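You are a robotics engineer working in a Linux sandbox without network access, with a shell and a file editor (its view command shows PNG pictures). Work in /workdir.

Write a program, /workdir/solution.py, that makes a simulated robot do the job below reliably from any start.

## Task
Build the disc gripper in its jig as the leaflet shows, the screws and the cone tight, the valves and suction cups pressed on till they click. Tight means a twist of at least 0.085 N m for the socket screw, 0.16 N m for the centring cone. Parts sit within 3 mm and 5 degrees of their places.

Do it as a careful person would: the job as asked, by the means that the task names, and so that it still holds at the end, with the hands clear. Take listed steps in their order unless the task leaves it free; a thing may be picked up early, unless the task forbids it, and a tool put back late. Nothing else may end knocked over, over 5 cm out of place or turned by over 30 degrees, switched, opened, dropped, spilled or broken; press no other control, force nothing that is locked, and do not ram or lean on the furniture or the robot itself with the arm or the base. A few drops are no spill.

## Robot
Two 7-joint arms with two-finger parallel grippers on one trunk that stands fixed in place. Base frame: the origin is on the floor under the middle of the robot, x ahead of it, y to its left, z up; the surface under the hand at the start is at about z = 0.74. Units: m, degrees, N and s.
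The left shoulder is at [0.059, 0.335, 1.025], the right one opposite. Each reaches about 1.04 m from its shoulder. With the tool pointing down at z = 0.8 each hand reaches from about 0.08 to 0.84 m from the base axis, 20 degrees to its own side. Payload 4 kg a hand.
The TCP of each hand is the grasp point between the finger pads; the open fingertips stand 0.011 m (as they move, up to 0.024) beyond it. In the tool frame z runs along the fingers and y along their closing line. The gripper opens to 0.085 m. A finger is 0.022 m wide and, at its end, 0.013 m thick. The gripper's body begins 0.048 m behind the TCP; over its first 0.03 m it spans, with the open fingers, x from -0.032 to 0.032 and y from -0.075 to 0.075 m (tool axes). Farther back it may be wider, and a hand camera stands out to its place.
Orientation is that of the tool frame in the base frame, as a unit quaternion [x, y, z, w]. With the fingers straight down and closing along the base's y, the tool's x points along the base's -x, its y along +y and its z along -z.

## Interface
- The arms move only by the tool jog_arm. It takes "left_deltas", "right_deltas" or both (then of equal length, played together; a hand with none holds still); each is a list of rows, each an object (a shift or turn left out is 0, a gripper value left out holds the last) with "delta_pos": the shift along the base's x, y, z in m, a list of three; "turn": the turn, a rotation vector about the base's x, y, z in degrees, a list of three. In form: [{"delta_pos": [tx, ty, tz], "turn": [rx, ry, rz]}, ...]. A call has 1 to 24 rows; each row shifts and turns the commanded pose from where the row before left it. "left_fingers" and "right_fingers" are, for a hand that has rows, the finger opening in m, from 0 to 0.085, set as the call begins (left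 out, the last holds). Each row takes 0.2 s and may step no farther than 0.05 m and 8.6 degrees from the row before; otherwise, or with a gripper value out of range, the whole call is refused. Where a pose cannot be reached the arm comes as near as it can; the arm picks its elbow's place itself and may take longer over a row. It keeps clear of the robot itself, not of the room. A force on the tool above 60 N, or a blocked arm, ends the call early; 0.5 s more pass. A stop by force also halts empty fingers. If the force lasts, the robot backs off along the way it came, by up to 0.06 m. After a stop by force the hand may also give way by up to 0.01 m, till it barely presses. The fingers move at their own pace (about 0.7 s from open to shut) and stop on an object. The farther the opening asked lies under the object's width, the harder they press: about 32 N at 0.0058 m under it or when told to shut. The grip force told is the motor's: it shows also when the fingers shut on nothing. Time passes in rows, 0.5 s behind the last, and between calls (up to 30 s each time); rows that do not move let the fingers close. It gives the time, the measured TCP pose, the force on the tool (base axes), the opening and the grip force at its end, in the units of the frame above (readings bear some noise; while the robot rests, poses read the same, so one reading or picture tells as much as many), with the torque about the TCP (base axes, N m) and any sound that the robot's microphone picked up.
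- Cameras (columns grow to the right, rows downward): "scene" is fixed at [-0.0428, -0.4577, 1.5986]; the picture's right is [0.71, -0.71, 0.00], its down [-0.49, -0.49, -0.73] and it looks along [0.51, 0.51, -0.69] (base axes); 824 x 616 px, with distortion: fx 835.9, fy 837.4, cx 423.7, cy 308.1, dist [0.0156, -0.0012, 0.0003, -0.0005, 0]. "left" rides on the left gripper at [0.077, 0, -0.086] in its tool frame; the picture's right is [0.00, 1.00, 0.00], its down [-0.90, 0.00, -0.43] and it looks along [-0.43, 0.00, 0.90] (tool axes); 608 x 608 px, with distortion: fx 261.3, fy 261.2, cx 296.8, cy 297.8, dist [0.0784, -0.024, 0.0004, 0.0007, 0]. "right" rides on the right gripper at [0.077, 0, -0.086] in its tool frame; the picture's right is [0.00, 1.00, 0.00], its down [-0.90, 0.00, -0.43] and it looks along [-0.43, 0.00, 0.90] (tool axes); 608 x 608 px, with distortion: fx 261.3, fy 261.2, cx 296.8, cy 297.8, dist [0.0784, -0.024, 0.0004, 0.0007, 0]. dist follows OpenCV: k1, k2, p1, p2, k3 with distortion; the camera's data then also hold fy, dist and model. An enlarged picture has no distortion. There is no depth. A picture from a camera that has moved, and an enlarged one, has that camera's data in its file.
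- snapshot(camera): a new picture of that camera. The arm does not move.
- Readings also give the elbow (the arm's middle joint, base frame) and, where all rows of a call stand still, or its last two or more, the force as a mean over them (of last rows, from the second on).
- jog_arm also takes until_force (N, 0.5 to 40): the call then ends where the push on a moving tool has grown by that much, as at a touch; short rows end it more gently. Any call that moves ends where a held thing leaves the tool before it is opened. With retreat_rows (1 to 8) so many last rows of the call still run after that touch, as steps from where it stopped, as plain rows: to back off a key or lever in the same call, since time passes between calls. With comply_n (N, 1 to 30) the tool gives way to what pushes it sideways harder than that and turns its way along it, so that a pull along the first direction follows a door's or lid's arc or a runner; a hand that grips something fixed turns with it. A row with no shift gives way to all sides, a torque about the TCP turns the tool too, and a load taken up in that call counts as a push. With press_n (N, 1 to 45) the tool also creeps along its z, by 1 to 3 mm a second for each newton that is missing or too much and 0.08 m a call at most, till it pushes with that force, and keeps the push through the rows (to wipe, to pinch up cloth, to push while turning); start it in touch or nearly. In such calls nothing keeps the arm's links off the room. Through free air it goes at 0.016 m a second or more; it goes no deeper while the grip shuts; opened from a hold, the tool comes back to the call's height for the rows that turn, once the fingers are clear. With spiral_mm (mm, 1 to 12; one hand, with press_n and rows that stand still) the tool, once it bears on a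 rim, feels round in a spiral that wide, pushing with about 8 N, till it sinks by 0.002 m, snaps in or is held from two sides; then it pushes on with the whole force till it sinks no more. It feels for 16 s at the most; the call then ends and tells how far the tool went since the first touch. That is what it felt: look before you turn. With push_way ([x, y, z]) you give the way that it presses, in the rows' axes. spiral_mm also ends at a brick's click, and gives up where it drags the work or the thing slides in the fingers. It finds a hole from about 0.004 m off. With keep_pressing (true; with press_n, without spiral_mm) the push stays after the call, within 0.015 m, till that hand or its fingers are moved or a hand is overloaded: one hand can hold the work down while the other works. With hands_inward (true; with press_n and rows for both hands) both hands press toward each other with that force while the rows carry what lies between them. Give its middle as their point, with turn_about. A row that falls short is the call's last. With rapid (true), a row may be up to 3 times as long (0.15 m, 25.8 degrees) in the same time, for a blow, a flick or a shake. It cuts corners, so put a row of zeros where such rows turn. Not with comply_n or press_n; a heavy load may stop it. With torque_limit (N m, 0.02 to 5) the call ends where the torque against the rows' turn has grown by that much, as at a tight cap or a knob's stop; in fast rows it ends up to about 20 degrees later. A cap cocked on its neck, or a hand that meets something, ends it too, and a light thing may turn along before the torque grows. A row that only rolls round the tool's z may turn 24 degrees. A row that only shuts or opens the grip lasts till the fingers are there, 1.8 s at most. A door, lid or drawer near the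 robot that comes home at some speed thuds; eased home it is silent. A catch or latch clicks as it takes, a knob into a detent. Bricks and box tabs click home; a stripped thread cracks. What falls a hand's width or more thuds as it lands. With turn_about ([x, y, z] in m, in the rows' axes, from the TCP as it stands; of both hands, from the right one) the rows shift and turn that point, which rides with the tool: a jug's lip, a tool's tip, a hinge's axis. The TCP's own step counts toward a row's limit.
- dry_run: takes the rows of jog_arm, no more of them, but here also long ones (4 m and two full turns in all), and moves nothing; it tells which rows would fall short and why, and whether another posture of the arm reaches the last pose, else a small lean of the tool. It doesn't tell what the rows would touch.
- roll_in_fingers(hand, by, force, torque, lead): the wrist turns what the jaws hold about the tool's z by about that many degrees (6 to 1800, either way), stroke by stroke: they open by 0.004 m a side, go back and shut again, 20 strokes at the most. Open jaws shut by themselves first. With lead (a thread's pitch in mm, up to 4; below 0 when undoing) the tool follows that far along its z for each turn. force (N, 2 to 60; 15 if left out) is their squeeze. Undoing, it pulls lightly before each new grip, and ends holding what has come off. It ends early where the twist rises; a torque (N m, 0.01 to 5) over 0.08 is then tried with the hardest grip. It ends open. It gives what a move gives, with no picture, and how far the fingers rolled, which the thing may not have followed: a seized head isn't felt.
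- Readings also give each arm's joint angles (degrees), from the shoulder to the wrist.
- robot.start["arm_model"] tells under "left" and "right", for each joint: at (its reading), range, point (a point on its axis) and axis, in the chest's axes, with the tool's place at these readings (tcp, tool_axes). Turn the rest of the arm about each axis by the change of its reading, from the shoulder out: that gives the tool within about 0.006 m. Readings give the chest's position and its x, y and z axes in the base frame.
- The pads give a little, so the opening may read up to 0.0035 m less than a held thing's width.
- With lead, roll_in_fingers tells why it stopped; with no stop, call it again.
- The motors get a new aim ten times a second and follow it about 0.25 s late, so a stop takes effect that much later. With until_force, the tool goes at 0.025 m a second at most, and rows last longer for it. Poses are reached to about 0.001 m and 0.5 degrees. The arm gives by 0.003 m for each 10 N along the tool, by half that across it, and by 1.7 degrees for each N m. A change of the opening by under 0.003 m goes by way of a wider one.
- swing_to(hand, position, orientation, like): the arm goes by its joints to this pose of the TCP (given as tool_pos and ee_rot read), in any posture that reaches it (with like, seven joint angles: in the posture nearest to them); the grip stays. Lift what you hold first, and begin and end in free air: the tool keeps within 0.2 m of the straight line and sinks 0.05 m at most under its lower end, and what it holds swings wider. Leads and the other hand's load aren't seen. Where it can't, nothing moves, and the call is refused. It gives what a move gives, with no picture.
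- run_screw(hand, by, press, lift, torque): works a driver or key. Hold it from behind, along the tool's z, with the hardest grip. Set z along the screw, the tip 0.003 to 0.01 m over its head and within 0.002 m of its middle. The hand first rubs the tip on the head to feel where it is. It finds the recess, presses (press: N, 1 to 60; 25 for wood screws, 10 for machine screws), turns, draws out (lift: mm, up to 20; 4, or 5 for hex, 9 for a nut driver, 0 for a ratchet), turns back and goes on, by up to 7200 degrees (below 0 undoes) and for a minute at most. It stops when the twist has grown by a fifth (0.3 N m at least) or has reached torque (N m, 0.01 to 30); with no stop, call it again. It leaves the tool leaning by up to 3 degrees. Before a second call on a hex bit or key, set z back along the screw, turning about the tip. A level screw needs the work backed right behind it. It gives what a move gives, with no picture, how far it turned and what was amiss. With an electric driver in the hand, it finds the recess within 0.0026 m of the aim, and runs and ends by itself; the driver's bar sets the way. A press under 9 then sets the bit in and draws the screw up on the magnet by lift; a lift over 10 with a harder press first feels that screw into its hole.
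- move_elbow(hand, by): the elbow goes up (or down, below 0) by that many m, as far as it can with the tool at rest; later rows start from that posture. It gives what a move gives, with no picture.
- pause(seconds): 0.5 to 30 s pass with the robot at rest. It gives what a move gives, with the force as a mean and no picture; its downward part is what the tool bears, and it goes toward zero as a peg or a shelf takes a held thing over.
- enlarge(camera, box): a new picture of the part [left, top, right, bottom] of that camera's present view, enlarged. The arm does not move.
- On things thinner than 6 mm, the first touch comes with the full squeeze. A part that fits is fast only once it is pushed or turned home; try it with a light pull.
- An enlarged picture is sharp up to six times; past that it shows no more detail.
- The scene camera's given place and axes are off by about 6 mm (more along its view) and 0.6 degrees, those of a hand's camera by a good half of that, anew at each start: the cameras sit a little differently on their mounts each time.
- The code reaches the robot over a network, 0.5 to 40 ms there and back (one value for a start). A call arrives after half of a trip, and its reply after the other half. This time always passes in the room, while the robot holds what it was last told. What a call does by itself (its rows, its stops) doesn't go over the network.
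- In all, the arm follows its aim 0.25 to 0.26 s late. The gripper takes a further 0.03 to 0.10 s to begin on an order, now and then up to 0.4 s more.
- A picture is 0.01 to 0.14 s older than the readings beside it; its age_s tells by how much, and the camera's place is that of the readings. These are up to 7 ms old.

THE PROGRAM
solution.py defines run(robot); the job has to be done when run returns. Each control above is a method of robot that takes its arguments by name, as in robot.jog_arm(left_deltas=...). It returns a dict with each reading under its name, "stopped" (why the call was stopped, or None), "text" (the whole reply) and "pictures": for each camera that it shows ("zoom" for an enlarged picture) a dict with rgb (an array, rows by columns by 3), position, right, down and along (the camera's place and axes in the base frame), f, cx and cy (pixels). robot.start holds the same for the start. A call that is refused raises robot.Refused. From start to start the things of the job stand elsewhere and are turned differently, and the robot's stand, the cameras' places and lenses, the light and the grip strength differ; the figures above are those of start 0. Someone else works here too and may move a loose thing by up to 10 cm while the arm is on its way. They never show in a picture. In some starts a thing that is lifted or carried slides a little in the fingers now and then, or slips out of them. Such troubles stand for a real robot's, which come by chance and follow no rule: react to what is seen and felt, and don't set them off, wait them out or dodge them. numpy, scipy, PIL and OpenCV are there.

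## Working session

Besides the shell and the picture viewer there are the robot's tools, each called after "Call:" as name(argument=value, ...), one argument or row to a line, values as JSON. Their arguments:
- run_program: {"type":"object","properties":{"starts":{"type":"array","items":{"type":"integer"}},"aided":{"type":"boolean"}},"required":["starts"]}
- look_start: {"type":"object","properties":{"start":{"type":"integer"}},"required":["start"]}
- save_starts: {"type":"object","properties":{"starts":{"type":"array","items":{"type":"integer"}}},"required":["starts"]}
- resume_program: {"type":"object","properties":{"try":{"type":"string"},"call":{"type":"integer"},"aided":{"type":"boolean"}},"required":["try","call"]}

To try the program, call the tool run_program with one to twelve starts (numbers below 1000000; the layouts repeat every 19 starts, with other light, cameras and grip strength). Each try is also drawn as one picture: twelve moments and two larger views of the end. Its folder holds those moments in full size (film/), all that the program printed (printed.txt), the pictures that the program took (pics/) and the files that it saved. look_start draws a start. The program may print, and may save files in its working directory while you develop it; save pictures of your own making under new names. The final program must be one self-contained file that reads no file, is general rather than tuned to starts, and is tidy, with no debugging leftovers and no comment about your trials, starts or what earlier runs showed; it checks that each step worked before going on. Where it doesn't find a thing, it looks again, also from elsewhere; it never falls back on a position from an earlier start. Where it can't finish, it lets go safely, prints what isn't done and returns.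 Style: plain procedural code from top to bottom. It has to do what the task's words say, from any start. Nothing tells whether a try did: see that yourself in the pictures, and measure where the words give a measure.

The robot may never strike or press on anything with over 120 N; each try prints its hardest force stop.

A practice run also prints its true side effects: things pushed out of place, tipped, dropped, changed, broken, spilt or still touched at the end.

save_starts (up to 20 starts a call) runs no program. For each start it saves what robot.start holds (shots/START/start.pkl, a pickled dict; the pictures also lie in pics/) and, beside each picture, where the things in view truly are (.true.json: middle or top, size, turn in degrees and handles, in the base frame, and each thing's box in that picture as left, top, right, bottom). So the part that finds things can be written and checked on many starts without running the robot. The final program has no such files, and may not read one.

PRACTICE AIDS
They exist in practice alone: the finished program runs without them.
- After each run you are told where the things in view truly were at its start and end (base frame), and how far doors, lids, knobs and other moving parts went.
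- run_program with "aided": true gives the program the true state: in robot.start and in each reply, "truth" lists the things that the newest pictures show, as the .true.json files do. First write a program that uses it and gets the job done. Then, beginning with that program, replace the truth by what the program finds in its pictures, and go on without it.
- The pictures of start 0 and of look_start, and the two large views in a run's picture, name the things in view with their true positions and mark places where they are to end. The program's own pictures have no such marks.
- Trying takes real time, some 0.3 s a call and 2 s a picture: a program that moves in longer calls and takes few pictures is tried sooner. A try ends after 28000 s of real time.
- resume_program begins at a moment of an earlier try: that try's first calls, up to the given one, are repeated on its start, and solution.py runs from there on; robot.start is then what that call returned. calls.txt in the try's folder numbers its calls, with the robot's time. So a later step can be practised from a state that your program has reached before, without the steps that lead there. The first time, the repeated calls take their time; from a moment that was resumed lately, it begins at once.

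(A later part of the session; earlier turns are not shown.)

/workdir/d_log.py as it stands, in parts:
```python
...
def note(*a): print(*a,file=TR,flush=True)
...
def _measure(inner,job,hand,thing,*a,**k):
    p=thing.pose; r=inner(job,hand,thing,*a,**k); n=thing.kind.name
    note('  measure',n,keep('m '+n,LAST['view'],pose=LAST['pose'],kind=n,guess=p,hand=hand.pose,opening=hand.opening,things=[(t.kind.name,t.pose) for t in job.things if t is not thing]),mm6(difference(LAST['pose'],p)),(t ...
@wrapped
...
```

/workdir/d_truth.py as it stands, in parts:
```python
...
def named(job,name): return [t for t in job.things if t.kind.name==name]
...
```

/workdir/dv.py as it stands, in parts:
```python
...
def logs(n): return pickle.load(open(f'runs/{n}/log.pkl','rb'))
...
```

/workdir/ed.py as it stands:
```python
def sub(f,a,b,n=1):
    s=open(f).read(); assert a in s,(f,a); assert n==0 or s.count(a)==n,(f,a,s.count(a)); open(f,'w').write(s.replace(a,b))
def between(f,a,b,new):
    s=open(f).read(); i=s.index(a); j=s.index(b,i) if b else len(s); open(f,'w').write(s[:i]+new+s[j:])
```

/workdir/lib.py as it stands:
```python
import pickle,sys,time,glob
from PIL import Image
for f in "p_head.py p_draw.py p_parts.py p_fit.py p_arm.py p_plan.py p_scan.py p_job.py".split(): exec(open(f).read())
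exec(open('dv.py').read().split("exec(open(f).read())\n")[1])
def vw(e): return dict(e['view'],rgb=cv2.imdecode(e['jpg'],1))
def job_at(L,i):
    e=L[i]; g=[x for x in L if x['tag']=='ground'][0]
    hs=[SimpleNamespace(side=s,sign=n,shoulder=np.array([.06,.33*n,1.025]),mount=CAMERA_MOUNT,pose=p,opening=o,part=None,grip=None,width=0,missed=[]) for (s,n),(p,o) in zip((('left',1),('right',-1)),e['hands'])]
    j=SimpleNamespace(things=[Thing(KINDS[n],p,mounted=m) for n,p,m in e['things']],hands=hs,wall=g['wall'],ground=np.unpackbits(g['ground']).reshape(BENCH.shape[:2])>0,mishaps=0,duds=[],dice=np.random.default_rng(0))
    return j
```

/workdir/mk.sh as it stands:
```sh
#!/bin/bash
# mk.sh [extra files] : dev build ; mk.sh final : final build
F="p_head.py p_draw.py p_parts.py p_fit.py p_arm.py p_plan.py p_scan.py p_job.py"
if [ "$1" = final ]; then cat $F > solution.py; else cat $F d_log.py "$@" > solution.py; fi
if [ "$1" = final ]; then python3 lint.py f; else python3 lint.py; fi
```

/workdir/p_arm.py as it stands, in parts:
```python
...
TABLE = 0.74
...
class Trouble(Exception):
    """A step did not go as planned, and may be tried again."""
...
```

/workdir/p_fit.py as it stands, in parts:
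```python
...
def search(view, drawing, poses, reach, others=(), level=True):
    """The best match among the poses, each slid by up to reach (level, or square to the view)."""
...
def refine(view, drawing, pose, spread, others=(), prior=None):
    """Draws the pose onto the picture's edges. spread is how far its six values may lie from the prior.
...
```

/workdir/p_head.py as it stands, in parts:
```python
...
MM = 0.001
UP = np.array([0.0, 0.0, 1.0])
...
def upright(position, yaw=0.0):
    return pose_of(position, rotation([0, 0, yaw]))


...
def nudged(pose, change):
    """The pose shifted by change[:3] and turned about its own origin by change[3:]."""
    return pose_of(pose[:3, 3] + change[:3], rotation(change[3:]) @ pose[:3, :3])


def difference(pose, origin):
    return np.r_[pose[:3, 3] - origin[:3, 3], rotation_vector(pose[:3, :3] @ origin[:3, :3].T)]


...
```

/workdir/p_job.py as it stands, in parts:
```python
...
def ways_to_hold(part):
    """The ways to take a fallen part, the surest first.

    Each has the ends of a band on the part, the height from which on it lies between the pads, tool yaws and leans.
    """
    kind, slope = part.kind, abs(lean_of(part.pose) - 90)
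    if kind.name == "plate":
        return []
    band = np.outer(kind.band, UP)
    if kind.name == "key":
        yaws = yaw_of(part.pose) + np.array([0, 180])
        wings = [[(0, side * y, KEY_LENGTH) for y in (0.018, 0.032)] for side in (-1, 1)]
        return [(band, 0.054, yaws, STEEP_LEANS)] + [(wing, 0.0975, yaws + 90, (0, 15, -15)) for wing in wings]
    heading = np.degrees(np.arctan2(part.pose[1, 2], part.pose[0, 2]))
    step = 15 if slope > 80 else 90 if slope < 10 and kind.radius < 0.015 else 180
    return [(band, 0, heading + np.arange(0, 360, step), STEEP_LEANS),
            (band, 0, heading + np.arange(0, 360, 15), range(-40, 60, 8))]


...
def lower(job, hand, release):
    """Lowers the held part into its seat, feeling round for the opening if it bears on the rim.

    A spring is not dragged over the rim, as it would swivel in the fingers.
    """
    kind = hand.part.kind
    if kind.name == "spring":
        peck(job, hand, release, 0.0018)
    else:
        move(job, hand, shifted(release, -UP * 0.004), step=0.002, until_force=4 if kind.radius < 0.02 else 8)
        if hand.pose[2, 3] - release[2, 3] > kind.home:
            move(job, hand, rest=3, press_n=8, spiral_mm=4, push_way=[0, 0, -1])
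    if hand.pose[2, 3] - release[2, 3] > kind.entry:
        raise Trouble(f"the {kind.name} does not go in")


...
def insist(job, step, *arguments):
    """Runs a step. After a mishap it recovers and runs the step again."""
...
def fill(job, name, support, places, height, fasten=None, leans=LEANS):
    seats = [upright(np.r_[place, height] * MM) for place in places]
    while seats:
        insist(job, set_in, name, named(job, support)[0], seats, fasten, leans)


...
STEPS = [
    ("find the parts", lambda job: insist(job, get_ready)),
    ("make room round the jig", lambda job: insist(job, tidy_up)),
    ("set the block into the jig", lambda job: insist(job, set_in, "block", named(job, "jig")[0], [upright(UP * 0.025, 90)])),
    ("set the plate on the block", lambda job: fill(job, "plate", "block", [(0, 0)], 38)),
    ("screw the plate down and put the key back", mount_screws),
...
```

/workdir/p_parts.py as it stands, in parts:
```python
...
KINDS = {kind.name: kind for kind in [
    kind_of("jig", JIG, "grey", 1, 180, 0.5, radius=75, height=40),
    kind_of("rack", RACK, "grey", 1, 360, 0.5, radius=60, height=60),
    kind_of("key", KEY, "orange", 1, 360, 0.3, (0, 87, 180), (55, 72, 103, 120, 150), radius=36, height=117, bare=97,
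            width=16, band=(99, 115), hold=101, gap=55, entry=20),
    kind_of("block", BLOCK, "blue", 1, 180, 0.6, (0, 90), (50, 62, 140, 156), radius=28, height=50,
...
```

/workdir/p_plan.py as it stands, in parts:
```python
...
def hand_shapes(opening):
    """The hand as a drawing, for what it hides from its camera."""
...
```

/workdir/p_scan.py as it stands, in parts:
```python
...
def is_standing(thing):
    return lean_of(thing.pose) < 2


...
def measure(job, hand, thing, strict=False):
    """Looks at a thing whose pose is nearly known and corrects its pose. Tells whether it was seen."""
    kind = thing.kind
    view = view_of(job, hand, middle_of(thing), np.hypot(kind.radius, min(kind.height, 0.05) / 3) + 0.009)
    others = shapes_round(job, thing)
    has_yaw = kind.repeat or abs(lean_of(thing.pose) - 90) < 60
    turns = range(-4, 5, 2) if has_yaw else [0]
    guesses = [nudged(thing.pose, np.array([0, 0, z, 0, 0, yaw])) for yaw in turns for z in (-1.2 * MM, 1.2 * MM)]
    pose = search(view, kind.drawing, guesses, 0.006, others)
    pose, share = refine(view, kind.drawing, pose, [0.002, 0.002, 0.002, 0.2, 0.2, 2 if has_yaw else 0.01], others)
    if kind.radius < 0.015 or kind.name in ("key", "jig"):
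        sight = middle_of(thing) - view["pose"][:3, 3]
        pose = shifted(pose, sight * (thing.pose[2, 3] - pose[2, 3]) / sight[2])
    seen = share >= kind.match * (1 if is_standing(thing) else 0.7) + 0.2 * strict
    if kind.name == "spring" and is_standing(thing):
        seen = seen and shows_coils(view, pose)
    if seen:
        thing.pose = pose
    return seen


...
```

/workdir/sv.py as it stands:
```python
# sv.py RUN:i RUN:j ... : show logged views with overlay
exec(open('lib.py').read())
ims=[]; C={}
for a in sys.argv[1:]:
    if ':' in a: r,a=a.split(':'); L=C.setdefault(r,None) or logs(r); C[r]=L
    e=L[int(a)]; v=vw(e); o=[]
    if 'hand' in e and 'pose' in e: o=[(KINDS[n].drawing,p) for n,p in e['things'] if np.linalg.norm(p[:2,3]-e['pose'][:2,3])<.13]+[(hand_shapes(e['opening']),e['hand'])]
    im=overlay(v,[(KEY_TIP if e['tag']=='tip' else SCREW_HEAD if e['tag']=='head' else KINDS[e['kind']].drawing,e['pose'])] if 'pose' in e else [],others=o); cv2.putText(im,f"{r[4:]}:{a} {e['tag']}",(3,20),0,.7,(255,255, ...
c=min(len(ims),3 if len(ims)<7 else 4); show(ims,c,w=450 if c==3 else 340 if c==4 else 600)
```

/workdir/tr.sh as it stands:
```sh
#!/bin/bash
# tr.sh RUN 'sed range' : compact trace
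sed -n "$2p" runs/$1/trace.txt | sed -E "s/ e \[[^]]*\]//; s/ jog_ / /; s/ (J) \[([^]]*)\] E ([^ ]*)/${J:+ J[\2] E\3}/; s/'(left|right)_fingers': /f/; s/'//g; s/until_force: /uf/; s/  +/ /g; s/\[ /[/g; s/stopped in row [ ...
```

```bash
cd /workdir && cp -r bak8 bak9 && cp p_*.py bak9/ && for a in "036_start76 352" "036_start78 392" "036_start79 614"; do set -- $a; n=$(grep -n "^#$2 " runs/$1/trace.txt | cut -d: -f1); W=230 ./tr.sh $1 $((n-10)),$((n+3)) T; echo; done; python3 sv.py 036_start75:90 036_start77:158 036_start78:142 036_start79:154 036_start80:147 036_start76:130
```

```text
 measure plate 94 [-0.8 0.3 0.5 0. -0.1 -0. ] [467.2 19.8 803.2] 0.84 
#345 994.9 l [498.4 52.3 860.7] y31 F [-0.7, 0.3, 0.6] T [0.01, -0.03, 0.0] o 0.0149 21.9 
 offset [-1.48 -2.01 0. ]
#346 995.8 l [496.9 50.3 860.7] y31 F [-0.6, 0.0, 0.0] T [0.0, 0.01, 0.01] o 0.0149 22.0 
#347 998.3 l {uf4} [496.9 50.3 849.2] y31 F [0.1, 0.4, 0.6] T [0.02, 0.02, 0.01] o 0.0149 22.0 [TOUCH]
#348 1008.1 l {press_n: 8, spiral_mm: 4} [490.8 47.9 838.7] y31 F [-2.3, -0.7, 1.6] T [-0.05, 0.03, 0.01] o 0.0149 21.8 [went: [-0.006, -0.0028, -0.0085], it sank and bears again, or is held from two sides; ]
 depth [-7.6 -4.4 -5. 0. 0.4 0.2]
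#349 1010.2 l {press_n: 12} [495. 46.5 837.3] y31 F [-0.9, 0.2, 11.7] T [-0.02, 0.09, -0.03] o 0.0139 21.7 
#350 1012.3 l {press_n: 20} [495.6 47.4 835.7] y31 F [-0.1, 2.9, 20.5] T [0.05, 0.14, 0.01] o 0.0137 22.0 
#351 1014.4 l {press_n: 30} [497.1 48.6 835.1] y31 F [-2.0, 3.5, 27.7] T [-0.04, 0.13, -0.02] o 0.0137 22.2 
#352 1016.5 l {press_n: 40} [497.3 48.6 835. ] y31 F [-3.7, 7.2, 39.7] T [-0.02, 0.33, -0.03] o 0.0137 21.4 
!! TROUBLE the valve does not click home
 depth [-1.1 -3.7 -8.7 -0.3 -0.4 0.3]
#353 1018.5 l [492.6 48.1 855.7] y31 F [-0.1, 0.5, -0.7] T [0.0, 0.02, -0.04] o 0.0137 21.3 

 measure plate 100 [-0.2 0.1 -1.5 -0. 0. -0.2] [468.9 -130. 801.5] 0.83 
#385 1119.0 r [501.3 -161.2 855.1] y-239 F [0.0, 0.4, -0.4] T [0.03, 0.0, -0.03] o 0.0141 29.6 
 offset [-1.11 2.24 0. ]
#386 1119.9 r [500.2 -159. 855.1] y-239 F [-0.5, 0.1, -0.1] T [0.0, 0.01, -0.02] o 0.0141 29.8 
#387 1122.0 r {uf4} [500.1 -158.9 847.9] y-239 F [-0.2, -0.4, 2.0] T [0.01, 0.03, 0.01] o 0.0141 29.6 [TOUCH]
#388 1131.8 r {press_n: 8, spiral_mm: 4} [500.8 -152.2 838.2] y-239 F [-0.9, 1.0, 0.5] T [0.06, 0.03, 0.02] o 0.0141 29.6 [went: [-0.0003, 0.0064, -0.0091], it sank and bears again, or is held from two sides; ]
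 depth [-0.5 9. 0.2 -0.2 0.2 -0.2]
#389 1133.9 r {press_n: 12} [500.4 -152.6 836.9] y-239 F [-1.7, -0.4, 10.3] T [0.0, 0.04, 0.01] o 0.0141 29.4 
#390 1136.0 r {press_n: 20} [502.2 -153.2 837.5] y-239 F [-2.6, -2.8, 20.4] T [-0.01, 0.16, -0.06] o 0.0141 29.3 
#391 1138.2 r {press_n: 30} [502.5 -154.4 834.7] y-239 F [-7.0, -4.4, 30.8] T [-0.14, 0.31, -0.07] o 0.0137 29.7 
#392 1140.3 r {press_n: 40} [502.7 -154.5 834.5] y-240 F [-8.8, -6.2, 39.4] T [-0.17, 0.56, -0.04] o 0.0137 29.7 
!! TROUBLE the valve does not click home
 depth [1.4 6.7 -3.5 -0.2 0.4 -0.6]
#393 1142.2 r [499.5 -153.7 858.7] y-239 F [-0.2, 0.2, 0.1] T [0.0, 0.02, 0.02] o 0.0137 30.1 

#606 1630.7 r [621.4 -28.9 877.5] y-135 F [0.4, -0.8, 0.4] T [0.0, 0.01, 0.03] o 0.0248 35.3 
 measure plate 154 [2.3 4.6 0.3 -0. -0. -0.2] [569.2 -81.2 802.7] 0.41 UNSEEN
 offset [-1.54 -1.97 0. ]
#608 1636.2 r [620. -30.9 877.4] y-135 F [-0.2, -0.2, -0.6] T [0.01, 0.01, 0.0] o 0.0248 35.7 
#609 1638.3 r {uf4} [620. -30.9 868.1] y-135 F [1.1, 0.2, 1.8] T [0.05, -0.01, 0.03] o 0.0248 36.0 [TOUCH]
#610 1649.0 r {press_n: 8, spiral_mm: 4} [618.1 -32.2 857.3] y-135 F [-0.7, -0.6, 2.0] T [-0.03, 0.03, 0.0] o 0.0248 35.5 [went: [-0.0029, -0.0021, -0.0118], it sank and bears again, or is held from two sides; ]
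 depth [-3.4 -3.3 -2.3 0.2 -0.4 0.1]
#611 1651.1 r {press_n: 12} [619. -30.5 856.1] y-135 F [-1.2, -1.6, 11.7] T [0.01, 0.04, 0.03] o 0.0248 35.7 
#612 1653.3 r {press_n: 20} [620. -29.9 853.3] y-135 F [-1.9, -1.4, 18.7] T [0.07, 0.05, -0.02] o 0.0248 36.0 
#613 1655.4 r {press_n: 30} [621.7 -29. 851.5] y-135 F [-3.0, -1.6, 28.4] T [0.04, 0.07, 0.06] o 0.0248 35.4 
#614 1657.6 r {press_n: 40} [623.4 -29.7 840.4] y-135 F [-5.6, -3.7, 37.4] T [-0.08, 0.17, -0.03] o 0.0247 35.9 
!! TROUBLE the cup does not click home
 depth [1.9 -0.8 -19.2 0.9 -1.4 -0.1]
#615 1659.5 r [618.4 -31.6 855.9] y-135 F [0.0, -0.6, 0.1] T [0.0, 0.03, 0.04] o 0.0242 35.9 
```

View /tmp/a.png

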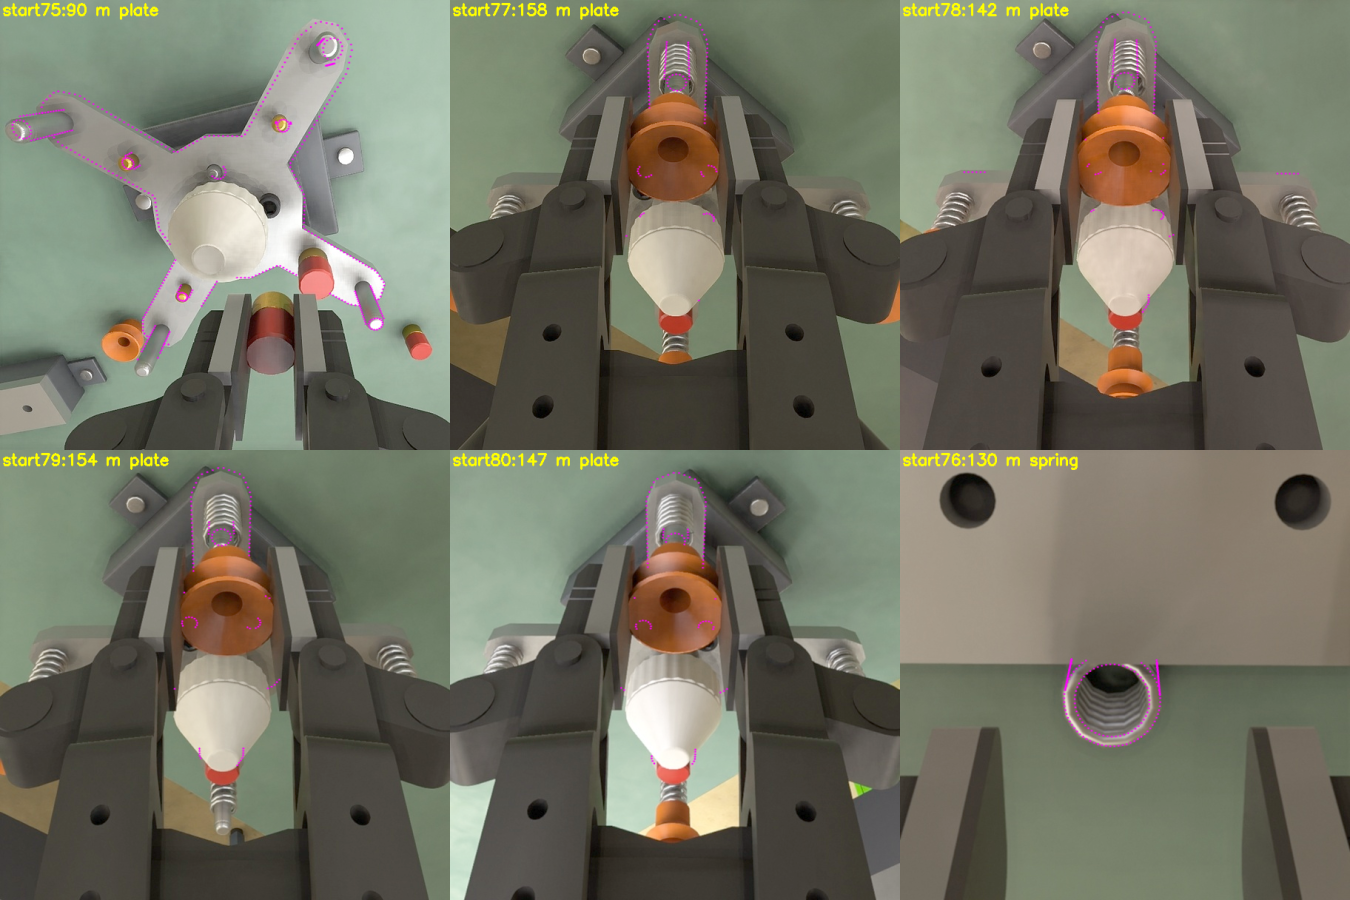

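```bash
cd /workdir && n=$(grep -n "^#343 " runs/036_start75/trace.txt | cut -d: -f1); sed -n "$((n-14)),$((n+2))p" runs/036_start75/trace.txt | cut -c1-230 | sed -E 's/ T \[[^]]*\]//; s/  +/ /g'; cat > /tmp/t.py <<'E'
exec(open('lib.py').read())
L=logs('036_start75'); e=L[90]; v=vw(e); k=KINDS['plate']
o=[(KINDS[n].drawing,p) for n,p in e['things'] if np.linalg.norm(p[:2,3]-e['pose'][:2,3])<.13]+[(hand_shapes(e['opening']),e['hand'])]
for dz in (-9,-6,-3,0,3,6,9):
    g=[nudged(e['guess'],np.array([0,0,dz*MM,0,0,y])) for y in range(-4,5,1)]
    p=search(v,k.drawing,g,0.008,o); p,s=refine(v,k.drawing,p,[.002,.002,.002,.2,.2,2],o); print(dz,np.round(difference(p,e['guess'])*[1e3,1e3,1e3,1,1,1],1),s)
E
python3 /tmp/t.py; sed -n 1,200p p_plan.py
```

```text
#332 988.5 l jog_ {'press_n': 8, 'spiral_mm': 4} [551.2 103.8 841.1] y32 e [0. 0. 0.] F [-1.0, 0.5, 1.5] J [6, 48, -34, 82, 29, 58, 102] E 1.3124 o 0.0143 28.9 ['the left tool went since the first touch: [0.000
 depth [ 2.8 0.7 -3.9 0.2 -0.5 -0. ]
 depth [ 2.8 0.7 -3.9 0.2 -0.5 -0. ]
#333 990.2 l jog_ {'left_fingers': 0.0228} [551.2 103.8 841.1] y32 e [ 1. -0.3 -0.6] F [0.0, 0.5, 0.3] J [6, 48, -34, 82, 29, 58, 102] E 1.3106 o 0.0228 0.0 
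#334 992.0 l jog_ [552.3 104.3 885.5] y32 e [0. 0. 0.] F [1.3, -0.5, 0.2] J [6, 44, -35, 79, 27, 64, 104] E 1.3284 o 0.0228 0.0 
== valve ('left', 5.3, 5.3, 0) 0.7
#335 995.4 l jog_ {'left_fingers': 0.0278} [588.9 278.4 813.9] y15 e [-0.8 -0.2 -0. ] F [-0.1, -0.2, 0.3] J [-15, 50, -37, 86, 34, 56, 133] E 1.2976 o 0.0279 0.0 
 measure valve 88 [ 3.9 1.4 -0.2 -0. 0.1 0. ] [593.5 280. 740. ] 0.9 
#337 996.3 l jog_ [593.5 280. 814. ] y15 e [-0.1 0.3 -2. ] F [0.7, 0.1, -0.1] J [-15, 51, -37, 85, 34, 56, 133] E 1.2938 o 0.0279 0.2 
#338 998.6 l jog_ {'until_force': 6} [593.5 280. 768.9] y15 e [-0.8 0.2 -2.1] F [-0.1, -0.8, -1.0] J [-14, 55, -35, 86, 37, 51, 132] E 1.273 o 0.0279 0.0 
#339 1001.1 l jog_ {'until_force': 3} [593.6 279.9 764. ] y15 e [-0.9 -0. 0. ] F [-0.7, 0.0, 1.1] J [-14, 55, -35, 86, 37, 51, 132] E 1.2706 o 0.0279 0.1 ['stopped in row 9 (left hand): TOUCH']
#340 1001.8 l jog_ [593.4 280.1 769.4] y15 e [-0.2 0.2 -0.2] F [0.2, -0.6, 0.3] J [-14, 54, -35, 86, 37, 51, 132] E 1.2715 o 0.0279 0.1 
#341 1003.7 l jog_ {'left_fingers': 0.0} [593.4 280.1 769.4] y15 e [-0.2 0.1 -0.1] F [0.3, 0.5, 0.0] J [-14, 54, -35, 86, 37, 51, 132] E 1.2715 o 0.0146 29.1 
#342 1005.7 l jog_ [593.3 280.3 814.8] y15 e [-0.3 0.5 0.9] F [0.4, 0.3, -1.1] J [-16, 51, -38, 85, 34, 56, 134] E 1.2932 o 0.0146 28.7 
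#343 1009.7 l jog_ [538. 88.3 894.9] y-13 e [-0.6 -0.3 -0.5] F [-0.1, 0.4, -0.2] J [2, 47, -46, 80, 35, 68, 140] E 1.3168 o 0.0146 28.9 
 grip valve 89 [ 0.1 -0. 1. 0. 0.4 -0. ] [ 0.4 0. 29.5] 0.95 
 measure plate 90 [ 1. 1.5 -1. -0. 0. -1.7] [517.6 70.2 803.2] 0.47 UNSEEN
-9 [ 0.7  0.5 -7.6 -0.1  0.  -0.8] 0.5199335548172758
-6 [ 0.7  0.5 -7.3 -0.   0.1 -0.8] 0.5479674796747968
-3 [ 0.7  0.6  0.4 -0.  -0.  -0.9] 0.8915470494417863
0 [ 0.7  0.6  0.4 -0.  -0.  -0.9] 0.8906497622820919
3 [ 0.7  0.6  0.5 -0.  -0.  -0.9] 0.8909090909090909
6 [ 0.7  0.6  0.5 -0.  -0.  -0.9] 0.8847305389221557
9 [ 0.7  0.7  8.7  0.  -0.1 -0.8] 0.41384615384615386


# ---------------------------------------------------------------- keeping clear of things

def fingertip(opening):
    """How far the fingertips stand beyond the TCP."""
    return (24 - 13 * (min(opening, 0.085) / 0.085) ** 2.8) * MM


def hand_boxes(opening):
    """The hand as boxes that reach up without end: x from, x to, half the width, lowest z (tool frame)."""
    half = opening / MM / 2
    return MM * np.array([(-11, 11, half + 13, fingertip(opening) / MM), (-11, 11, half + 17, 0),
                          (-20, 20, half + 33, -16), (-20, 20, 77, -34), (-32, 32, 77, -46), (-57, 101, 22, -76),
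                          (-38, 38, 77, -76), (-57, 84, 48, -135)])


def hand_shapes(opening):
    """The hand as a drawing, for what it hides from its camera."""
    half = opening / MM / 2
    sides = [(22, half, half + 7, -16, fingertip(opening) / MM), (22, half + 7, half + 18, -40, fingertip(opening) / MM - 7),
             (36, half + 8, half + 36, -45, -14), (40, 0.5 * half + 2, 77, -100, -32)]
    return [prism(oblong(40, 80), -100, -46)] + [
        prism(oblong(size, outer - inner, (0, side * (inner + outer) / 2)), bottom, top)
        for size, inner, outer, bottom, top in sides for side in (-1, 1)]


def pad_height(pose, opening):
    """The height of the pads' lowest corner."""
    return transform(pose, [(x, 0, fingertip(opening)) for x in (-0.011, 0.011)])[:, 2].min()


def obstacles(job, *left_out):
    left_out = [*left_out, *(hand.part for hand in job.hands)]
    return np.vstack([job.wall] + [transform(thing.pose, thing.kind.points) for thing in job.things if thing not in left_out])


def apart_from(points, kind, pose):
    """The points, less those of the pin or the hole that a part in this pose sits on."""
    return points[np.linalg.norm(points[:, :2] - pose[:2, 3], axis=1) > min(kind.radius, 0.03) + 0.001]


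def surroundings(job, part):
    """What a hand must keep clear of when it takes the part."""
    points = obstacles(job, part)
    points = points[points[:, 2] > part.level + 0.002]
    return apart_from(points, part.kind, part.pose) if part.level > TABLE else points


def clearance(points, pose, opening, part=None, grip=None):
    """The least distance from the hand, and the part in it, to the points."""
    local = transform(inverse(pose), points[np.abs(points[:, :2] - pose[:2, 3]).max(1) < 0.25])
    boxes = hand_boxes(opening)
    if part is not None:
        x, y, z = transform(grip, part.kind.points).T
        boxes = np.vstack([boxes, (x.min(), x.max(), np.abs(y).max(), z.max())])
    x, y, z = local.T[:, :, None]
    gaps = np.stack([np.maximum(boxes[:, 0] - x, x - boxes[:, 1]), np.abs(y) - boxes[:, 2], z - boxes[:, 3]])
    return (np.linalg.norm(np.maximum(gaps, 0), axis=0) + np.minimum(gaps.max(0), 0)).min(initial=0.05)


def in_sight(points, pose, point):
    """Whether the camera of a hand in this pose has a free view of the point."""
    line = transform(pose, CAMERA_MOUNT[:3, 3]) - point
    along = (points - point) @ unit(line)
    aside = np.linalg.norm(points - point - along[:, None] * unit(line), axis=1)
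    return not np.any((along > 0.03) & (along < np.linalg.norm(line)) & (aside < 0.013))


def within_reach(hand, *poses):
    """Whether the arm's joints allow the poses, clear of the trunk and of the other arm."""
    def allowed(pose):
        wrist = wrist_of(pose)
        return ((0.27 if lean_of(pose) > 150 else 0.33) < stretch(hand, pose) < ARM_LENGTH
                and lean_of(pose) > 121 and pose[2, 0] > -0.66
                and abs(wrist_roll(hand, pose)) < 152 and wrist_bend(hand, pose) < 106
                and wrist[0] > 0.2 and np.hypot(wrist[0] - 0.2, wrist[1] + 0.4 * hand.sign) > 0.25
                and all((np.abs(difference(pose, other)) > [0.03] * 3 + [20] * 3).any() for other in hand.missed))

    return all(allowed(pose) for pose in poses)


def backed_off(pose, distance=HOVER):
    """The pose drawn back from its work: straight up, or along the fingers if they lean far."""
    return shifted(pose, distance * (UP if lean_of(pose) > 150 else -pose[:3, 2]))


def drawn_in(hand, pose, x_limit):
    """The pose, brought toward the shoulder till it is within reach and no farther ahead than x_limit."""
    inward = unit((hand.shoulder - pose[:3, 3]) * [1, 1, 0]) * 0.005
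    for _ in range(60):
        if stretch(hand, pose) > ARM_LENGTH or pose[0, 3] > x_limit:
            pose = shifted(pose, inward)
    return pose


def route(job, hand, target, opening):
    """Corners of a low path to the target that passes over all that stands on the bench."""
    points = obstacles(job)
    carried = transform(hand.grip, hand.part.kind.points) if hand.part else np.zeros((1, 3))
    lowest = TABLE + 0.06 + max(fingertip(0), *(-(carried @ pose[2, :3]).min() for pose in (hand.pose, target)))
    best = (-np.inf, None)
    for height in lowest + np.arange(0, 0.2, 0.012):
        for x_limit in (np.inf, job.wall[:, 0].min(initial=9) - 0.13):
            ends = [at_height(pose, max(height, pose[2, 3])) for pose in (hand.pose, target)]
            corners = [drawn_in(hand, ends[0], np.inf), drawn_in(hand, ends[0], x_limit),
                       drawn_in(hand, ends[1], x_limit), drawn_in(hand, ends[1], np.inf)]
            room = np.inf
            for start, end in zip(corners, corners[1:]):
                count = int(np.linalg.norm(end[:3, 3] - start[:3, 3]) / 0.02
                            + abs(tool_yaw(hand, end) - tool_yaw(hand, start)) / 12) + 2
                for pose in poses_between(hand, start, end, np.linspace(0, 1, count)):
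                    room = min(room, clearance(points, pose, opening, hand.part, hand.grip))
            if room > best[0] + 0.002:
                best = (room, corners + [target])
            if best[0] > 0.012:
                return best[1]
    return best[1]


def has_strayed(job, hand):
    """Whether shoulder or wrist have gone through their straight poses, and so work near the ends of their travel."""
    joints = job.reply[hand.side + "_joint angles"]
    return joints[1] < -15 or abs(joints[2]) > 80 or joints[5] < 0 and lean_of(hand.pose) > 150


def restore_posture(job, hand):
    """Brings the arm back to its usual posture, in free air."""
    high = at_height(hand.pose, max(hand.pose[2, 3], 1.02))
    move(job, hand, drawn_in(hand, at_height(hand.pose, max(hand.pose[2, 3], 0.92)), np.inf), drawn_in(hand, high, 0.45))
    usual = [-5, 20, -30, 95, 10, 70, 120] if hand.side == "left" else [-30, 25, -55, 95, 22, 72, 150]
    for x, y, z, yaw in ((0.45, 0.3, 1.05, 30), (0.5, 0.1, 1.1, 160), (0.45, 0.5, 1.15, 100)):
        pose = tool_pose([x, y * hand.sign, z], yaw * hand.sign)
        try:
            return command(job, hand, "swing_to", hand=hand.side, position=pose[:3, 3].tolist(),
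                           orientation=Rotation.from_matrix(pose[:3, :3]).as_quat().tolist(), like=usual)
        except Refusal:
            move(job, hand, pose)


def travel(job, hand, target, fingers=None):
    """Takes the hand to the target, after the other hand has made room."""
    for other in job.hands:
        if other is not hand and np.linalg.norm(other.pose[:3, 3] - parked(other)[:3, 3]) > 0.02 \
                and np.abs(parked(hand) - target).max() > 1e-6:
            travel(job, other, parked(other))
    for attempt in range(2):
        if attempt or hand.part is None and has_strayed(job, hand):
            restore_posture(job, hand)
        opening = hand.opening if fingers is None else max(hand.opening, fingers)
        corners = route(job, hand, target, opening)
        if fingers is not None and clearance(obstacles(job), hand.pose, opening) < 0.005:
            move(job, hand, corners[0], rest=0)
        move(job, hand, *corners, fingers=fingers, step=0.025 if hand.part else 0.04)
        miss = difference(hand.pose, target)
        awkward = not attempt and hand.part is None and target[2, 3] < 0.97 and has_strayed(job, hand)
        if np.linalg.norm(miss[:3]) < 0.006 and np.linalg.norm(miss[3:]) < 1.5 and not awkward:
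            return
    hand.missed.append(target)
    raise Trouble(f"the {hand.side} arm does not reach {target[:3, 3].round(3)}")


def parked(hand):
    return tool_pose([0.4, 0.53 * hand.sign, 0.98], 75 * hand.sign)
```

```bash
cd /workdir && nproc && cat > /tmp/t.py <<'E'
exec(open('lib.py').read())
import multiprocessing as mp
cv2.setNumThreads(1)
E=[]
for r in sorted(glob.glob('runs/036*')):
    E+=[(r[5:],i,e) for i,e in enumerate(logs(r[5:])) if e['tag'] in('m plate','m jig','m rack')]
def f(n):
    r,i,e=E[n]; v=vw(e); k=KINDS[e['kind']]; out=[]
    o=[(KINDS[n].drawing,p) for n,p in e['things'] if np.linalg.norm(p[:2,3]-e['guess'][:2,3])<k.radius+KINDS[n].radius+.09]+[(hand_shapes(e['opening']),e['hand'])]
    for step in (2,1):
        t=time.process_time()
        g=[nudged(e['guess'],np.array([0,0,z*MM,0,0,y])) for y in range(-4,5,step) for z in(-1.2,1.2)]
        p=search(v,k.drawing,g,0.006,o); p,s=refine(v,k.drawing,p,[.002,.002,.002,.2,.2,2],o); out.append((s,p,time.process_time()-t))
    return r,i,e['kind'],out[0][0],out[1][0],np.linalg.norm(out[0][1][:3,3]-out[1][1][:3,3])*1e3,out[0][2],out[1][2]
R=mp.Pool(2).map(f,range(len(E)))
print(len(R),np.mean([r[3:] for r in R],0))
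for r in R:
    if abs(r[3]-r[4])>.04 or r[5]>.5: print(r[:3],np.round(r[3:6],2))
E
time python3 /tmp/t.py
```

```text
2
Still running in the background as job /tmp/bash_jobs.1000/e63737901d2c (pid 1566).
```

```bash
ps aux --sort=-%cpu | head -5 | cut -c1-150; free -m; echo $OMP_NUM_THREADS
```

```text
USER       PID %CPU %MEM    VSZ   RSS TTY      STAT START   TIME COMMAND
root         1  1.0  0.3  65324 12856 ?        S<Ll 16:17   0:09 /process_api --firecracker-init --addr 0.0.0.0:2024 --max-ws-buffer-size 32768 --bloc
               total        used        free      shared  buff/cache   available
Mem:            3987         619        3358          13         231        3367
Swap:              0           0           0
```

```bash
cat /tmp/bash_jobs.1000/e63737901d2c/stdout /tmp/bash_jobs.1000/e63737901d2c/stderr
```

```text
2
241 [0.86 0.86 0.02 3.44 5.41]
('036_start75', 90, 'plate') [0.48 0.89 1.71]
('036_start75', 130, 'plate') [0.56 0.9  1.03]
('036_start79', 121, 'plate') [0.64 0.9  0.71]

real	18m33.238s
user	34m28.157s
sys	1m6.239s
```

```bash
cd /workdir && cat > /tmp/t.py <<'E'
exec(open('lib.py').read())
import multiprocessing as mp,re
cv2.setNumThreads(1)
E=[]
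for r in sorted(glob.glob('runs/036*')):
    S={int(l.split()[2]):float(l.replace('UNSEEN','').split()[-1]) for l in open(r+'/trace.txt') if l.startswith('  measure')}
    E+=[(r[5:],i,e,S[i]) for i,e in enumerate(logs(r[5:])) if e['tag'] in('m block','m key','m jig','m rack') or e['tag']=='m plate' and (i%5==0 or S[i]<.75)]
def f(n):
    r,i,e,s0=E[n]; v=vw(e); k=KINDS[e['kind']]
    o=[(KINDS[n].drawing,p) for n,p in e['things'] if np.linalg.norm(p[:2,3]-e['guess'][:2,3])<k.radius+KINDS[n].radius+.09]+[(hand_shapes(e['opening']),e['hand'])]
    g=[nudged(e['guess'],np.array([0,0,0,0,0,y])) for y in range(-4,5)]
    p=search(v,k.drawing,g,0.006,o); p,s=refine(v,k.drawing,p,[.002,.002,.002,.2,.2,2],o)
    return r,i,e['kind'],s0,s,np.linalg.norm(p[:3,3]-e['pose'][:3,3])*1e3
R=mp.Pool(2).map(f,range(len(E)))
print(len(R),np.mean([r[3:] for r in R],0))
for r in R:
    if abs(r[3]-r[4])>.05 or r[5]>.8: print(r[:3],np.round(r[3:6],2))
E
time OMP_NUM_THREADS=1 OPENBLAS_NUM_THREADS=1 python3 /tmp/t.py
```

```text
105 [0.85 0.85 0.21]
('036_start75', 14, 'jig') [0.79 0.71 1.15]
('036_start75', 90, 'plate') [0.47 0.89 1.73]
('036_start77', 36, 'key') [0.97 0.36 0.49]
('036_start77', 98, 'key') [0.92 0.86 0.14]
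('036_start77', 158, 'plate') [0.41 0.56 2.75]
('036_start78', 18, 'jig') [0.67 0.69 1.96]
('036_start78', 34, 'key') [0.4  0.89 1.6 ]
('036_start78', 100, 'plate') [0.83 0.77 1.07]
('036_start79', 98, 'key') [0.95 0.89 0.89]
('036_start79', 164, 'plate') [0.35 0.38 1.26]
('036_start80', 147, 'plate') [0.5  0.64 3.01]
real	2m11.599s
user	3m53.182s
sys	0m11.368s
```

```bash
cd /workdir && cat > ed10.py <<'E'
from ed import *
sub('p_scan.py','''    turns = range(-4, 5, 2) if has_yaw else [0]
    guesses = [nudged(thing.pose, np.array([0, 0, z, 0, 0, yaw])) for yaw in turns for z in (-1.2 * MM, 1.2 * MM)]
    pose = search(view, kind.drawing, guesses, 0.006, others)
    pose, share = refine(view, kind.drawing, pose, [0.002, 0.002, 0.002, 0.2, 0.2, 2 if has_yaw else 0.01], others)
''','''    spread, fits = [0.002, 0.002, 0.002, 0.2, 0.2, 2 if has_yaw else 0.01], []
    for yaws, rises in ((range(-4, 5, 2), (-1.2, 1.2)), (range(-3, 4, 2), (0,))):
        guesses = [nudged(thing.pose, np.array([0, 0, rise * MM, 0, 0, yaw]))
                   for yaw in (yaws if has_yaw else [0]) for rise in rises]
        fits.append(refine(view, kind.drawing, search(view, kind.drawing, guesses, 0.006, others), spread, others))
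        if strict or fits[-1][1] > 0.75:
            break
    pose, share = max(fits, key=lambda fit: fit[1])
''')
sub('p_scan.py','''    if kind.name == "spring" and is_standing(thing):
''','''    if kind.name == "spring" and is_standing(thing) and pose[2, 3] > TABLE + 0.05:
''')
sub('p_job.py','''    heading = np.degrees(np.arctan2(part.pose[1, 2], part.pose[0, 2]))
''','''    heading = 0 if slope > 80 else np.degrees(np.arctan2(part.pose[1, 2], part.pose[0, 2]))
''')
sub('p_job.py','''    if hand.pose[2, 3] - release[2, 3] > kind.entry:
        raise Trouble(f"the {kind.name} does not go in")''','''    miss = hand.pose[:3, 3] - release[:3, 3]
    if miss[2] > kind.entry or np.linalg.norm(miss[:2]) > 0.007:
        raise Trouble(f"the {kind.name} does not go in")''')
sub('d_log.py','''    p=thing.pose; r=inner(job,hand,thing,*a,**k); n=thing.kind.name
''','''    p=thing.pose; FITS.clear(); r=inner(job,hand,thing,*a,**k); n=thing.kind.name
    LAST['pose'],LAST['share']=max(FITS,key=lambda f:f[1])
''')
E
python3 ed10.py && ./mk.sh && python3 - <<'E'
import re,glob
import numpy as np
nums=lambda s:[float(x) for x in re.findall(r'-?\d+\.?\d*(?:e-?\d+)?',s)]
R={}
for r in sorted(glob.glob('/workdir/runs/03[056]*')+glob.glob('/workdir/runs/028*')):
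    T=open(r+'/trace.txt').read().split('\n'); cur=None
    for i,l in enumerate(T):
        w=l.split()
        if w[:1]==['grip']: cur=w[1]
        if w[:1]==['depth'] and 'spiral' in T[i-1]:
            R.setdefault(cur,[]).append(round(float(np.hypot(*nums(l)[:2])),1))
for k,v in R.items(): print(k,len(v),sorted(v)[-12:])
E
```

```text
build ok
screw 61 [4.1, 4.2, 4.3, 4.5, 4.5, 4.5, 4.6, 4.7, 5.1, 5.3, 5.8, 6.4]
valve 34 [2.6, 2.6, 2.7, 2.7, 2.8, 2.9, 3.2, 3.7, 4.3, 5.2, 8.8, 9.0]
cone 2 [1.3, 3.0]
spring 10 [2.5, 2.5, 3.6, 3.9, 4.0, 4.3, 4.9, 5.3, 7.0, 7.4]
cup 14 [2.1, 2.2, 3.0, 3.8, 3.9, 4.0, 4.5, 4.7, 5.0, 5.9, 5.9, 7.0]
block 5 [0.3, 0.6, 1.6, 1.7, 2.6]
plate 5 [1.1, 1.6, 1.8, 2.4, 2.6]
```

```bash
cd /workdir && sed -i 's/np.linalg.norm(miss\[:2\]) > 0.007/np.linalg.norm(miss[:2]) > 0.008/' p_job.py && cat x_drop.py dr.py; python3 - <<'E'
import re,glob
for r in sorted(glob.glob('/workdir/runs/03[056]*')+glob.glob('/workdir/runs/02[4-9]*')):
    try: T=open(r+'/trace.txt').read().split('\n')
    except: continue
    if any('DROP' in l for l in T): continue
    tg=0; o=[]
    for i,l in enumerate(T):
        if l.startswith('#'):
            t=float(l.split()[1])
            if "_fingers': 0.0}" in l: tg=t; n=0
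            else: n=locals().get('n',0)+1
        if 'slipped' in l or 'has dropped' in l:
            nx=[x for x in T[i:i+3] if x.startswith('#')][0]
            o.append(f"{l.split()[3]}@{float(nx.split()[1])-tg:.0f}s/c{n+1}")
    if o: print(r[14:],*o)
E
```

```text
ORDER=None
DROP=[0]; RNG=[None]
@wrapped
def _command(inner,job,hand,control,moves=True,/,**a):
    k=hand.side+'_deltas'
    if DROP[0] and hand.part and control=='jog_arm' and np.any([r['delta_pos'] for r in a[k]]):
        DROP[0]-=1
        if not DROP[0]:
            n=int(RNG[0].integers(1,max(2,len(a[k])-1))); rows=a[k]; fk=hand.side+'_fingers'
            r=job.robot.jog_arm(**{k:rows[:n]}); note('DROP',hand.part.kind.name,r[hand.side+'_tool_pos'])
            job.robot.jog_arm(**{k:rows[n:n+3] or rows[-1:],fk:min(.085,hand.width+.012)})
            return inner(job,hand,control,True,**{k:[{}]*5,fk:0.0})
    return inner(job,hand,control,moves,**a)
def dropping(job,name,support,seats):
    job.seats = [Thing(KINDS[name], support.pose @ seat, support.pose[2, 3] + max(seat[2, 3], 0.008)) for seat in seats]
    if name=='key': job.seats=[]
    hand=fetch(job,name,[support.pose@s for s in seats],(0,) if name in('key','cone') else LEANS)
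    DROP[0]=1
    if name=='key':
        plate=named(job,'plate')[0]; travel(job,hand,key_at(hand,plate.pose[:3,3]+UP*.045,yaw_for(hand,plate.pose[:3,3],120)))
    else: line_up(job,hand,support,seats)
def once(job,*a):
    if not job.mishaps: dropping(job,*a)
    elif a[0]=='key': return_key(job)
def drops(job):
    RNG[0]=np.random.default_rng(int(abs(job.robot.start['left_tool_pos'][0])*1e4)); plate=named(job,'plate')[0]; up=lambda P,h:[upright(np.r_[p,h]*MM) for p in P]
    W=dict(key=(named(job,'rack')[0],[KEY_HOME]),screw=(plate,up(spokes(19),-1.7)),cone=(plate,up([(0,0)],8)),valve=(plate,up(NIPPLES,8)),spring=(plate,up(POSTS,8)),cup=(plate,up(POSTS,30)))
    for name in ORDER or W:
        note('TEST',name)
        try: insist(job,once,name,*W[name]); note('RESULT',name,'ok')
        except GiveUp as e:
            note('RESULT',name,'FAIL',e); print('FAIL',name,e); stand_down(job)
            for n in missing(job): KINDS[n].count-=1
            for t in job.things:
                if is_loose(t) and stands_badly(job,t): t.mounted=True
STEPS[4:]=[('drops',drops)]
# dr.py RUNprefix : compact story of drop tests
import sys,re,glob
for r in sum([sorted(glob.glob(f'runs/{a}*')) for a in sys.argv[1:]],[]):
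    T=open(r+'/trace.txt').read().split('\n'); o=''; t=0; on=False
    for l in T:
        w=l.split()
        if l.startswith('#'):
            t=float(w[1]); c=w[0]
            if on and ' swin ' in l: o+=f' SWING{c}'
            if on and 'out of reach' in l: o+=f' OOR{c}'
            m=re.search(r"heard: ([^']*)",l)
            if on and m: o+=f' ({m.group(1)})'
        elif w[:1]==['TEST']: on=True; t0=t; o+=f'\n {w[1]}:'
        elif not on:
            if 'TROUBLE' in l: o+=' !!'+l[11:]
        elif w[:1]==['DROP']: o+=' drop@'+','.join(str(round(float(x)*1e3)) for x in re.findall(r'-?\d+\.?\d*',l))
        elif w[:1]==['RESULT']: o+=f' => {" ".join(w[2:])} {t-t0:.0f}s'
        elif w[:1]==['anyhow']:
            n=re.findall(r'-?\d+\.?\d*',l); f=[round(float(x)) for x in n]
            o+=f' <{w[1]}{f[0]} {f[1]},{f[2]},{f[3]} t{f[4]}'+(' NONE' if not f[7] else '')+'>'
        elif w[:1]==['=h']: o+=' h:'+(w[1] if 'None' in l else '')+('None' if 'None' in l else w[3][2]+w[5]+'>'+w[7][:-1])
        elif 'TROUBLE' in l and not (o.split()[-1].startswith('drop@') or o.endswith(')')): o+=f' !!{c} '+l[11:60]
        elif 'UNSEEN' in l: o+=f' UNSEEN:{w[1]}{w[2]}'
    o=re.sub(r'( h:\S+)\1+',r'\1*',o)
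    print(r[5:],o)
025_start44 plate@5s/c2
028_start58 valve@6s/c2
028_start61 spring@16s/c4
028_start63 spring@6s/c2 spring@5s/c2
028_start64 plate@5s/c2
030_start57 plate@14s/c3 plate@2s/c1 screw@2s/c1
030_start60 cone@2s/c1
030_start61 valve@5s/c2 valve@2s/c1
030_start63 spring@6s/c2
030_start65 key@5s/c2
035_start71 spring@6s/c2 spring@6s/c2
035_start72 spring@2s/c1
035_start73 cone@3s/c1 valve@5s/c2
035_start74 cone@5s/c2
```

```bash
cd /workdir && cat > x_drop2.py <<'E'
def drops2(job):
    RNG[0]=np.random.default_rng(int(abs(job.robot.start['left_tool_pos'][0])*1e4)); jig=named(job,'jig')[0]
    def test(name,*w):
        note('TEST',name); insist(job,once,name,*w); note('RESULT',name,'ok')
    test('block',jig,[upright(UP*.025,90)])
    insist(job,set_in,'block',jig,[upright(UP*.025,90)])
    for _ in range(2): test('plate',named(job,'block')[0],[upright(UP*.038)])
    fill(job,'plate','block',[(0,0)],38); note('RESULT','all','ok')
STEPS[2:]=[('drops',drops2)]
E
./mk.sh x_drop.py x_drop2.py && python3 -c "import solution" && echo ok
```

```text
build ok
ok
```

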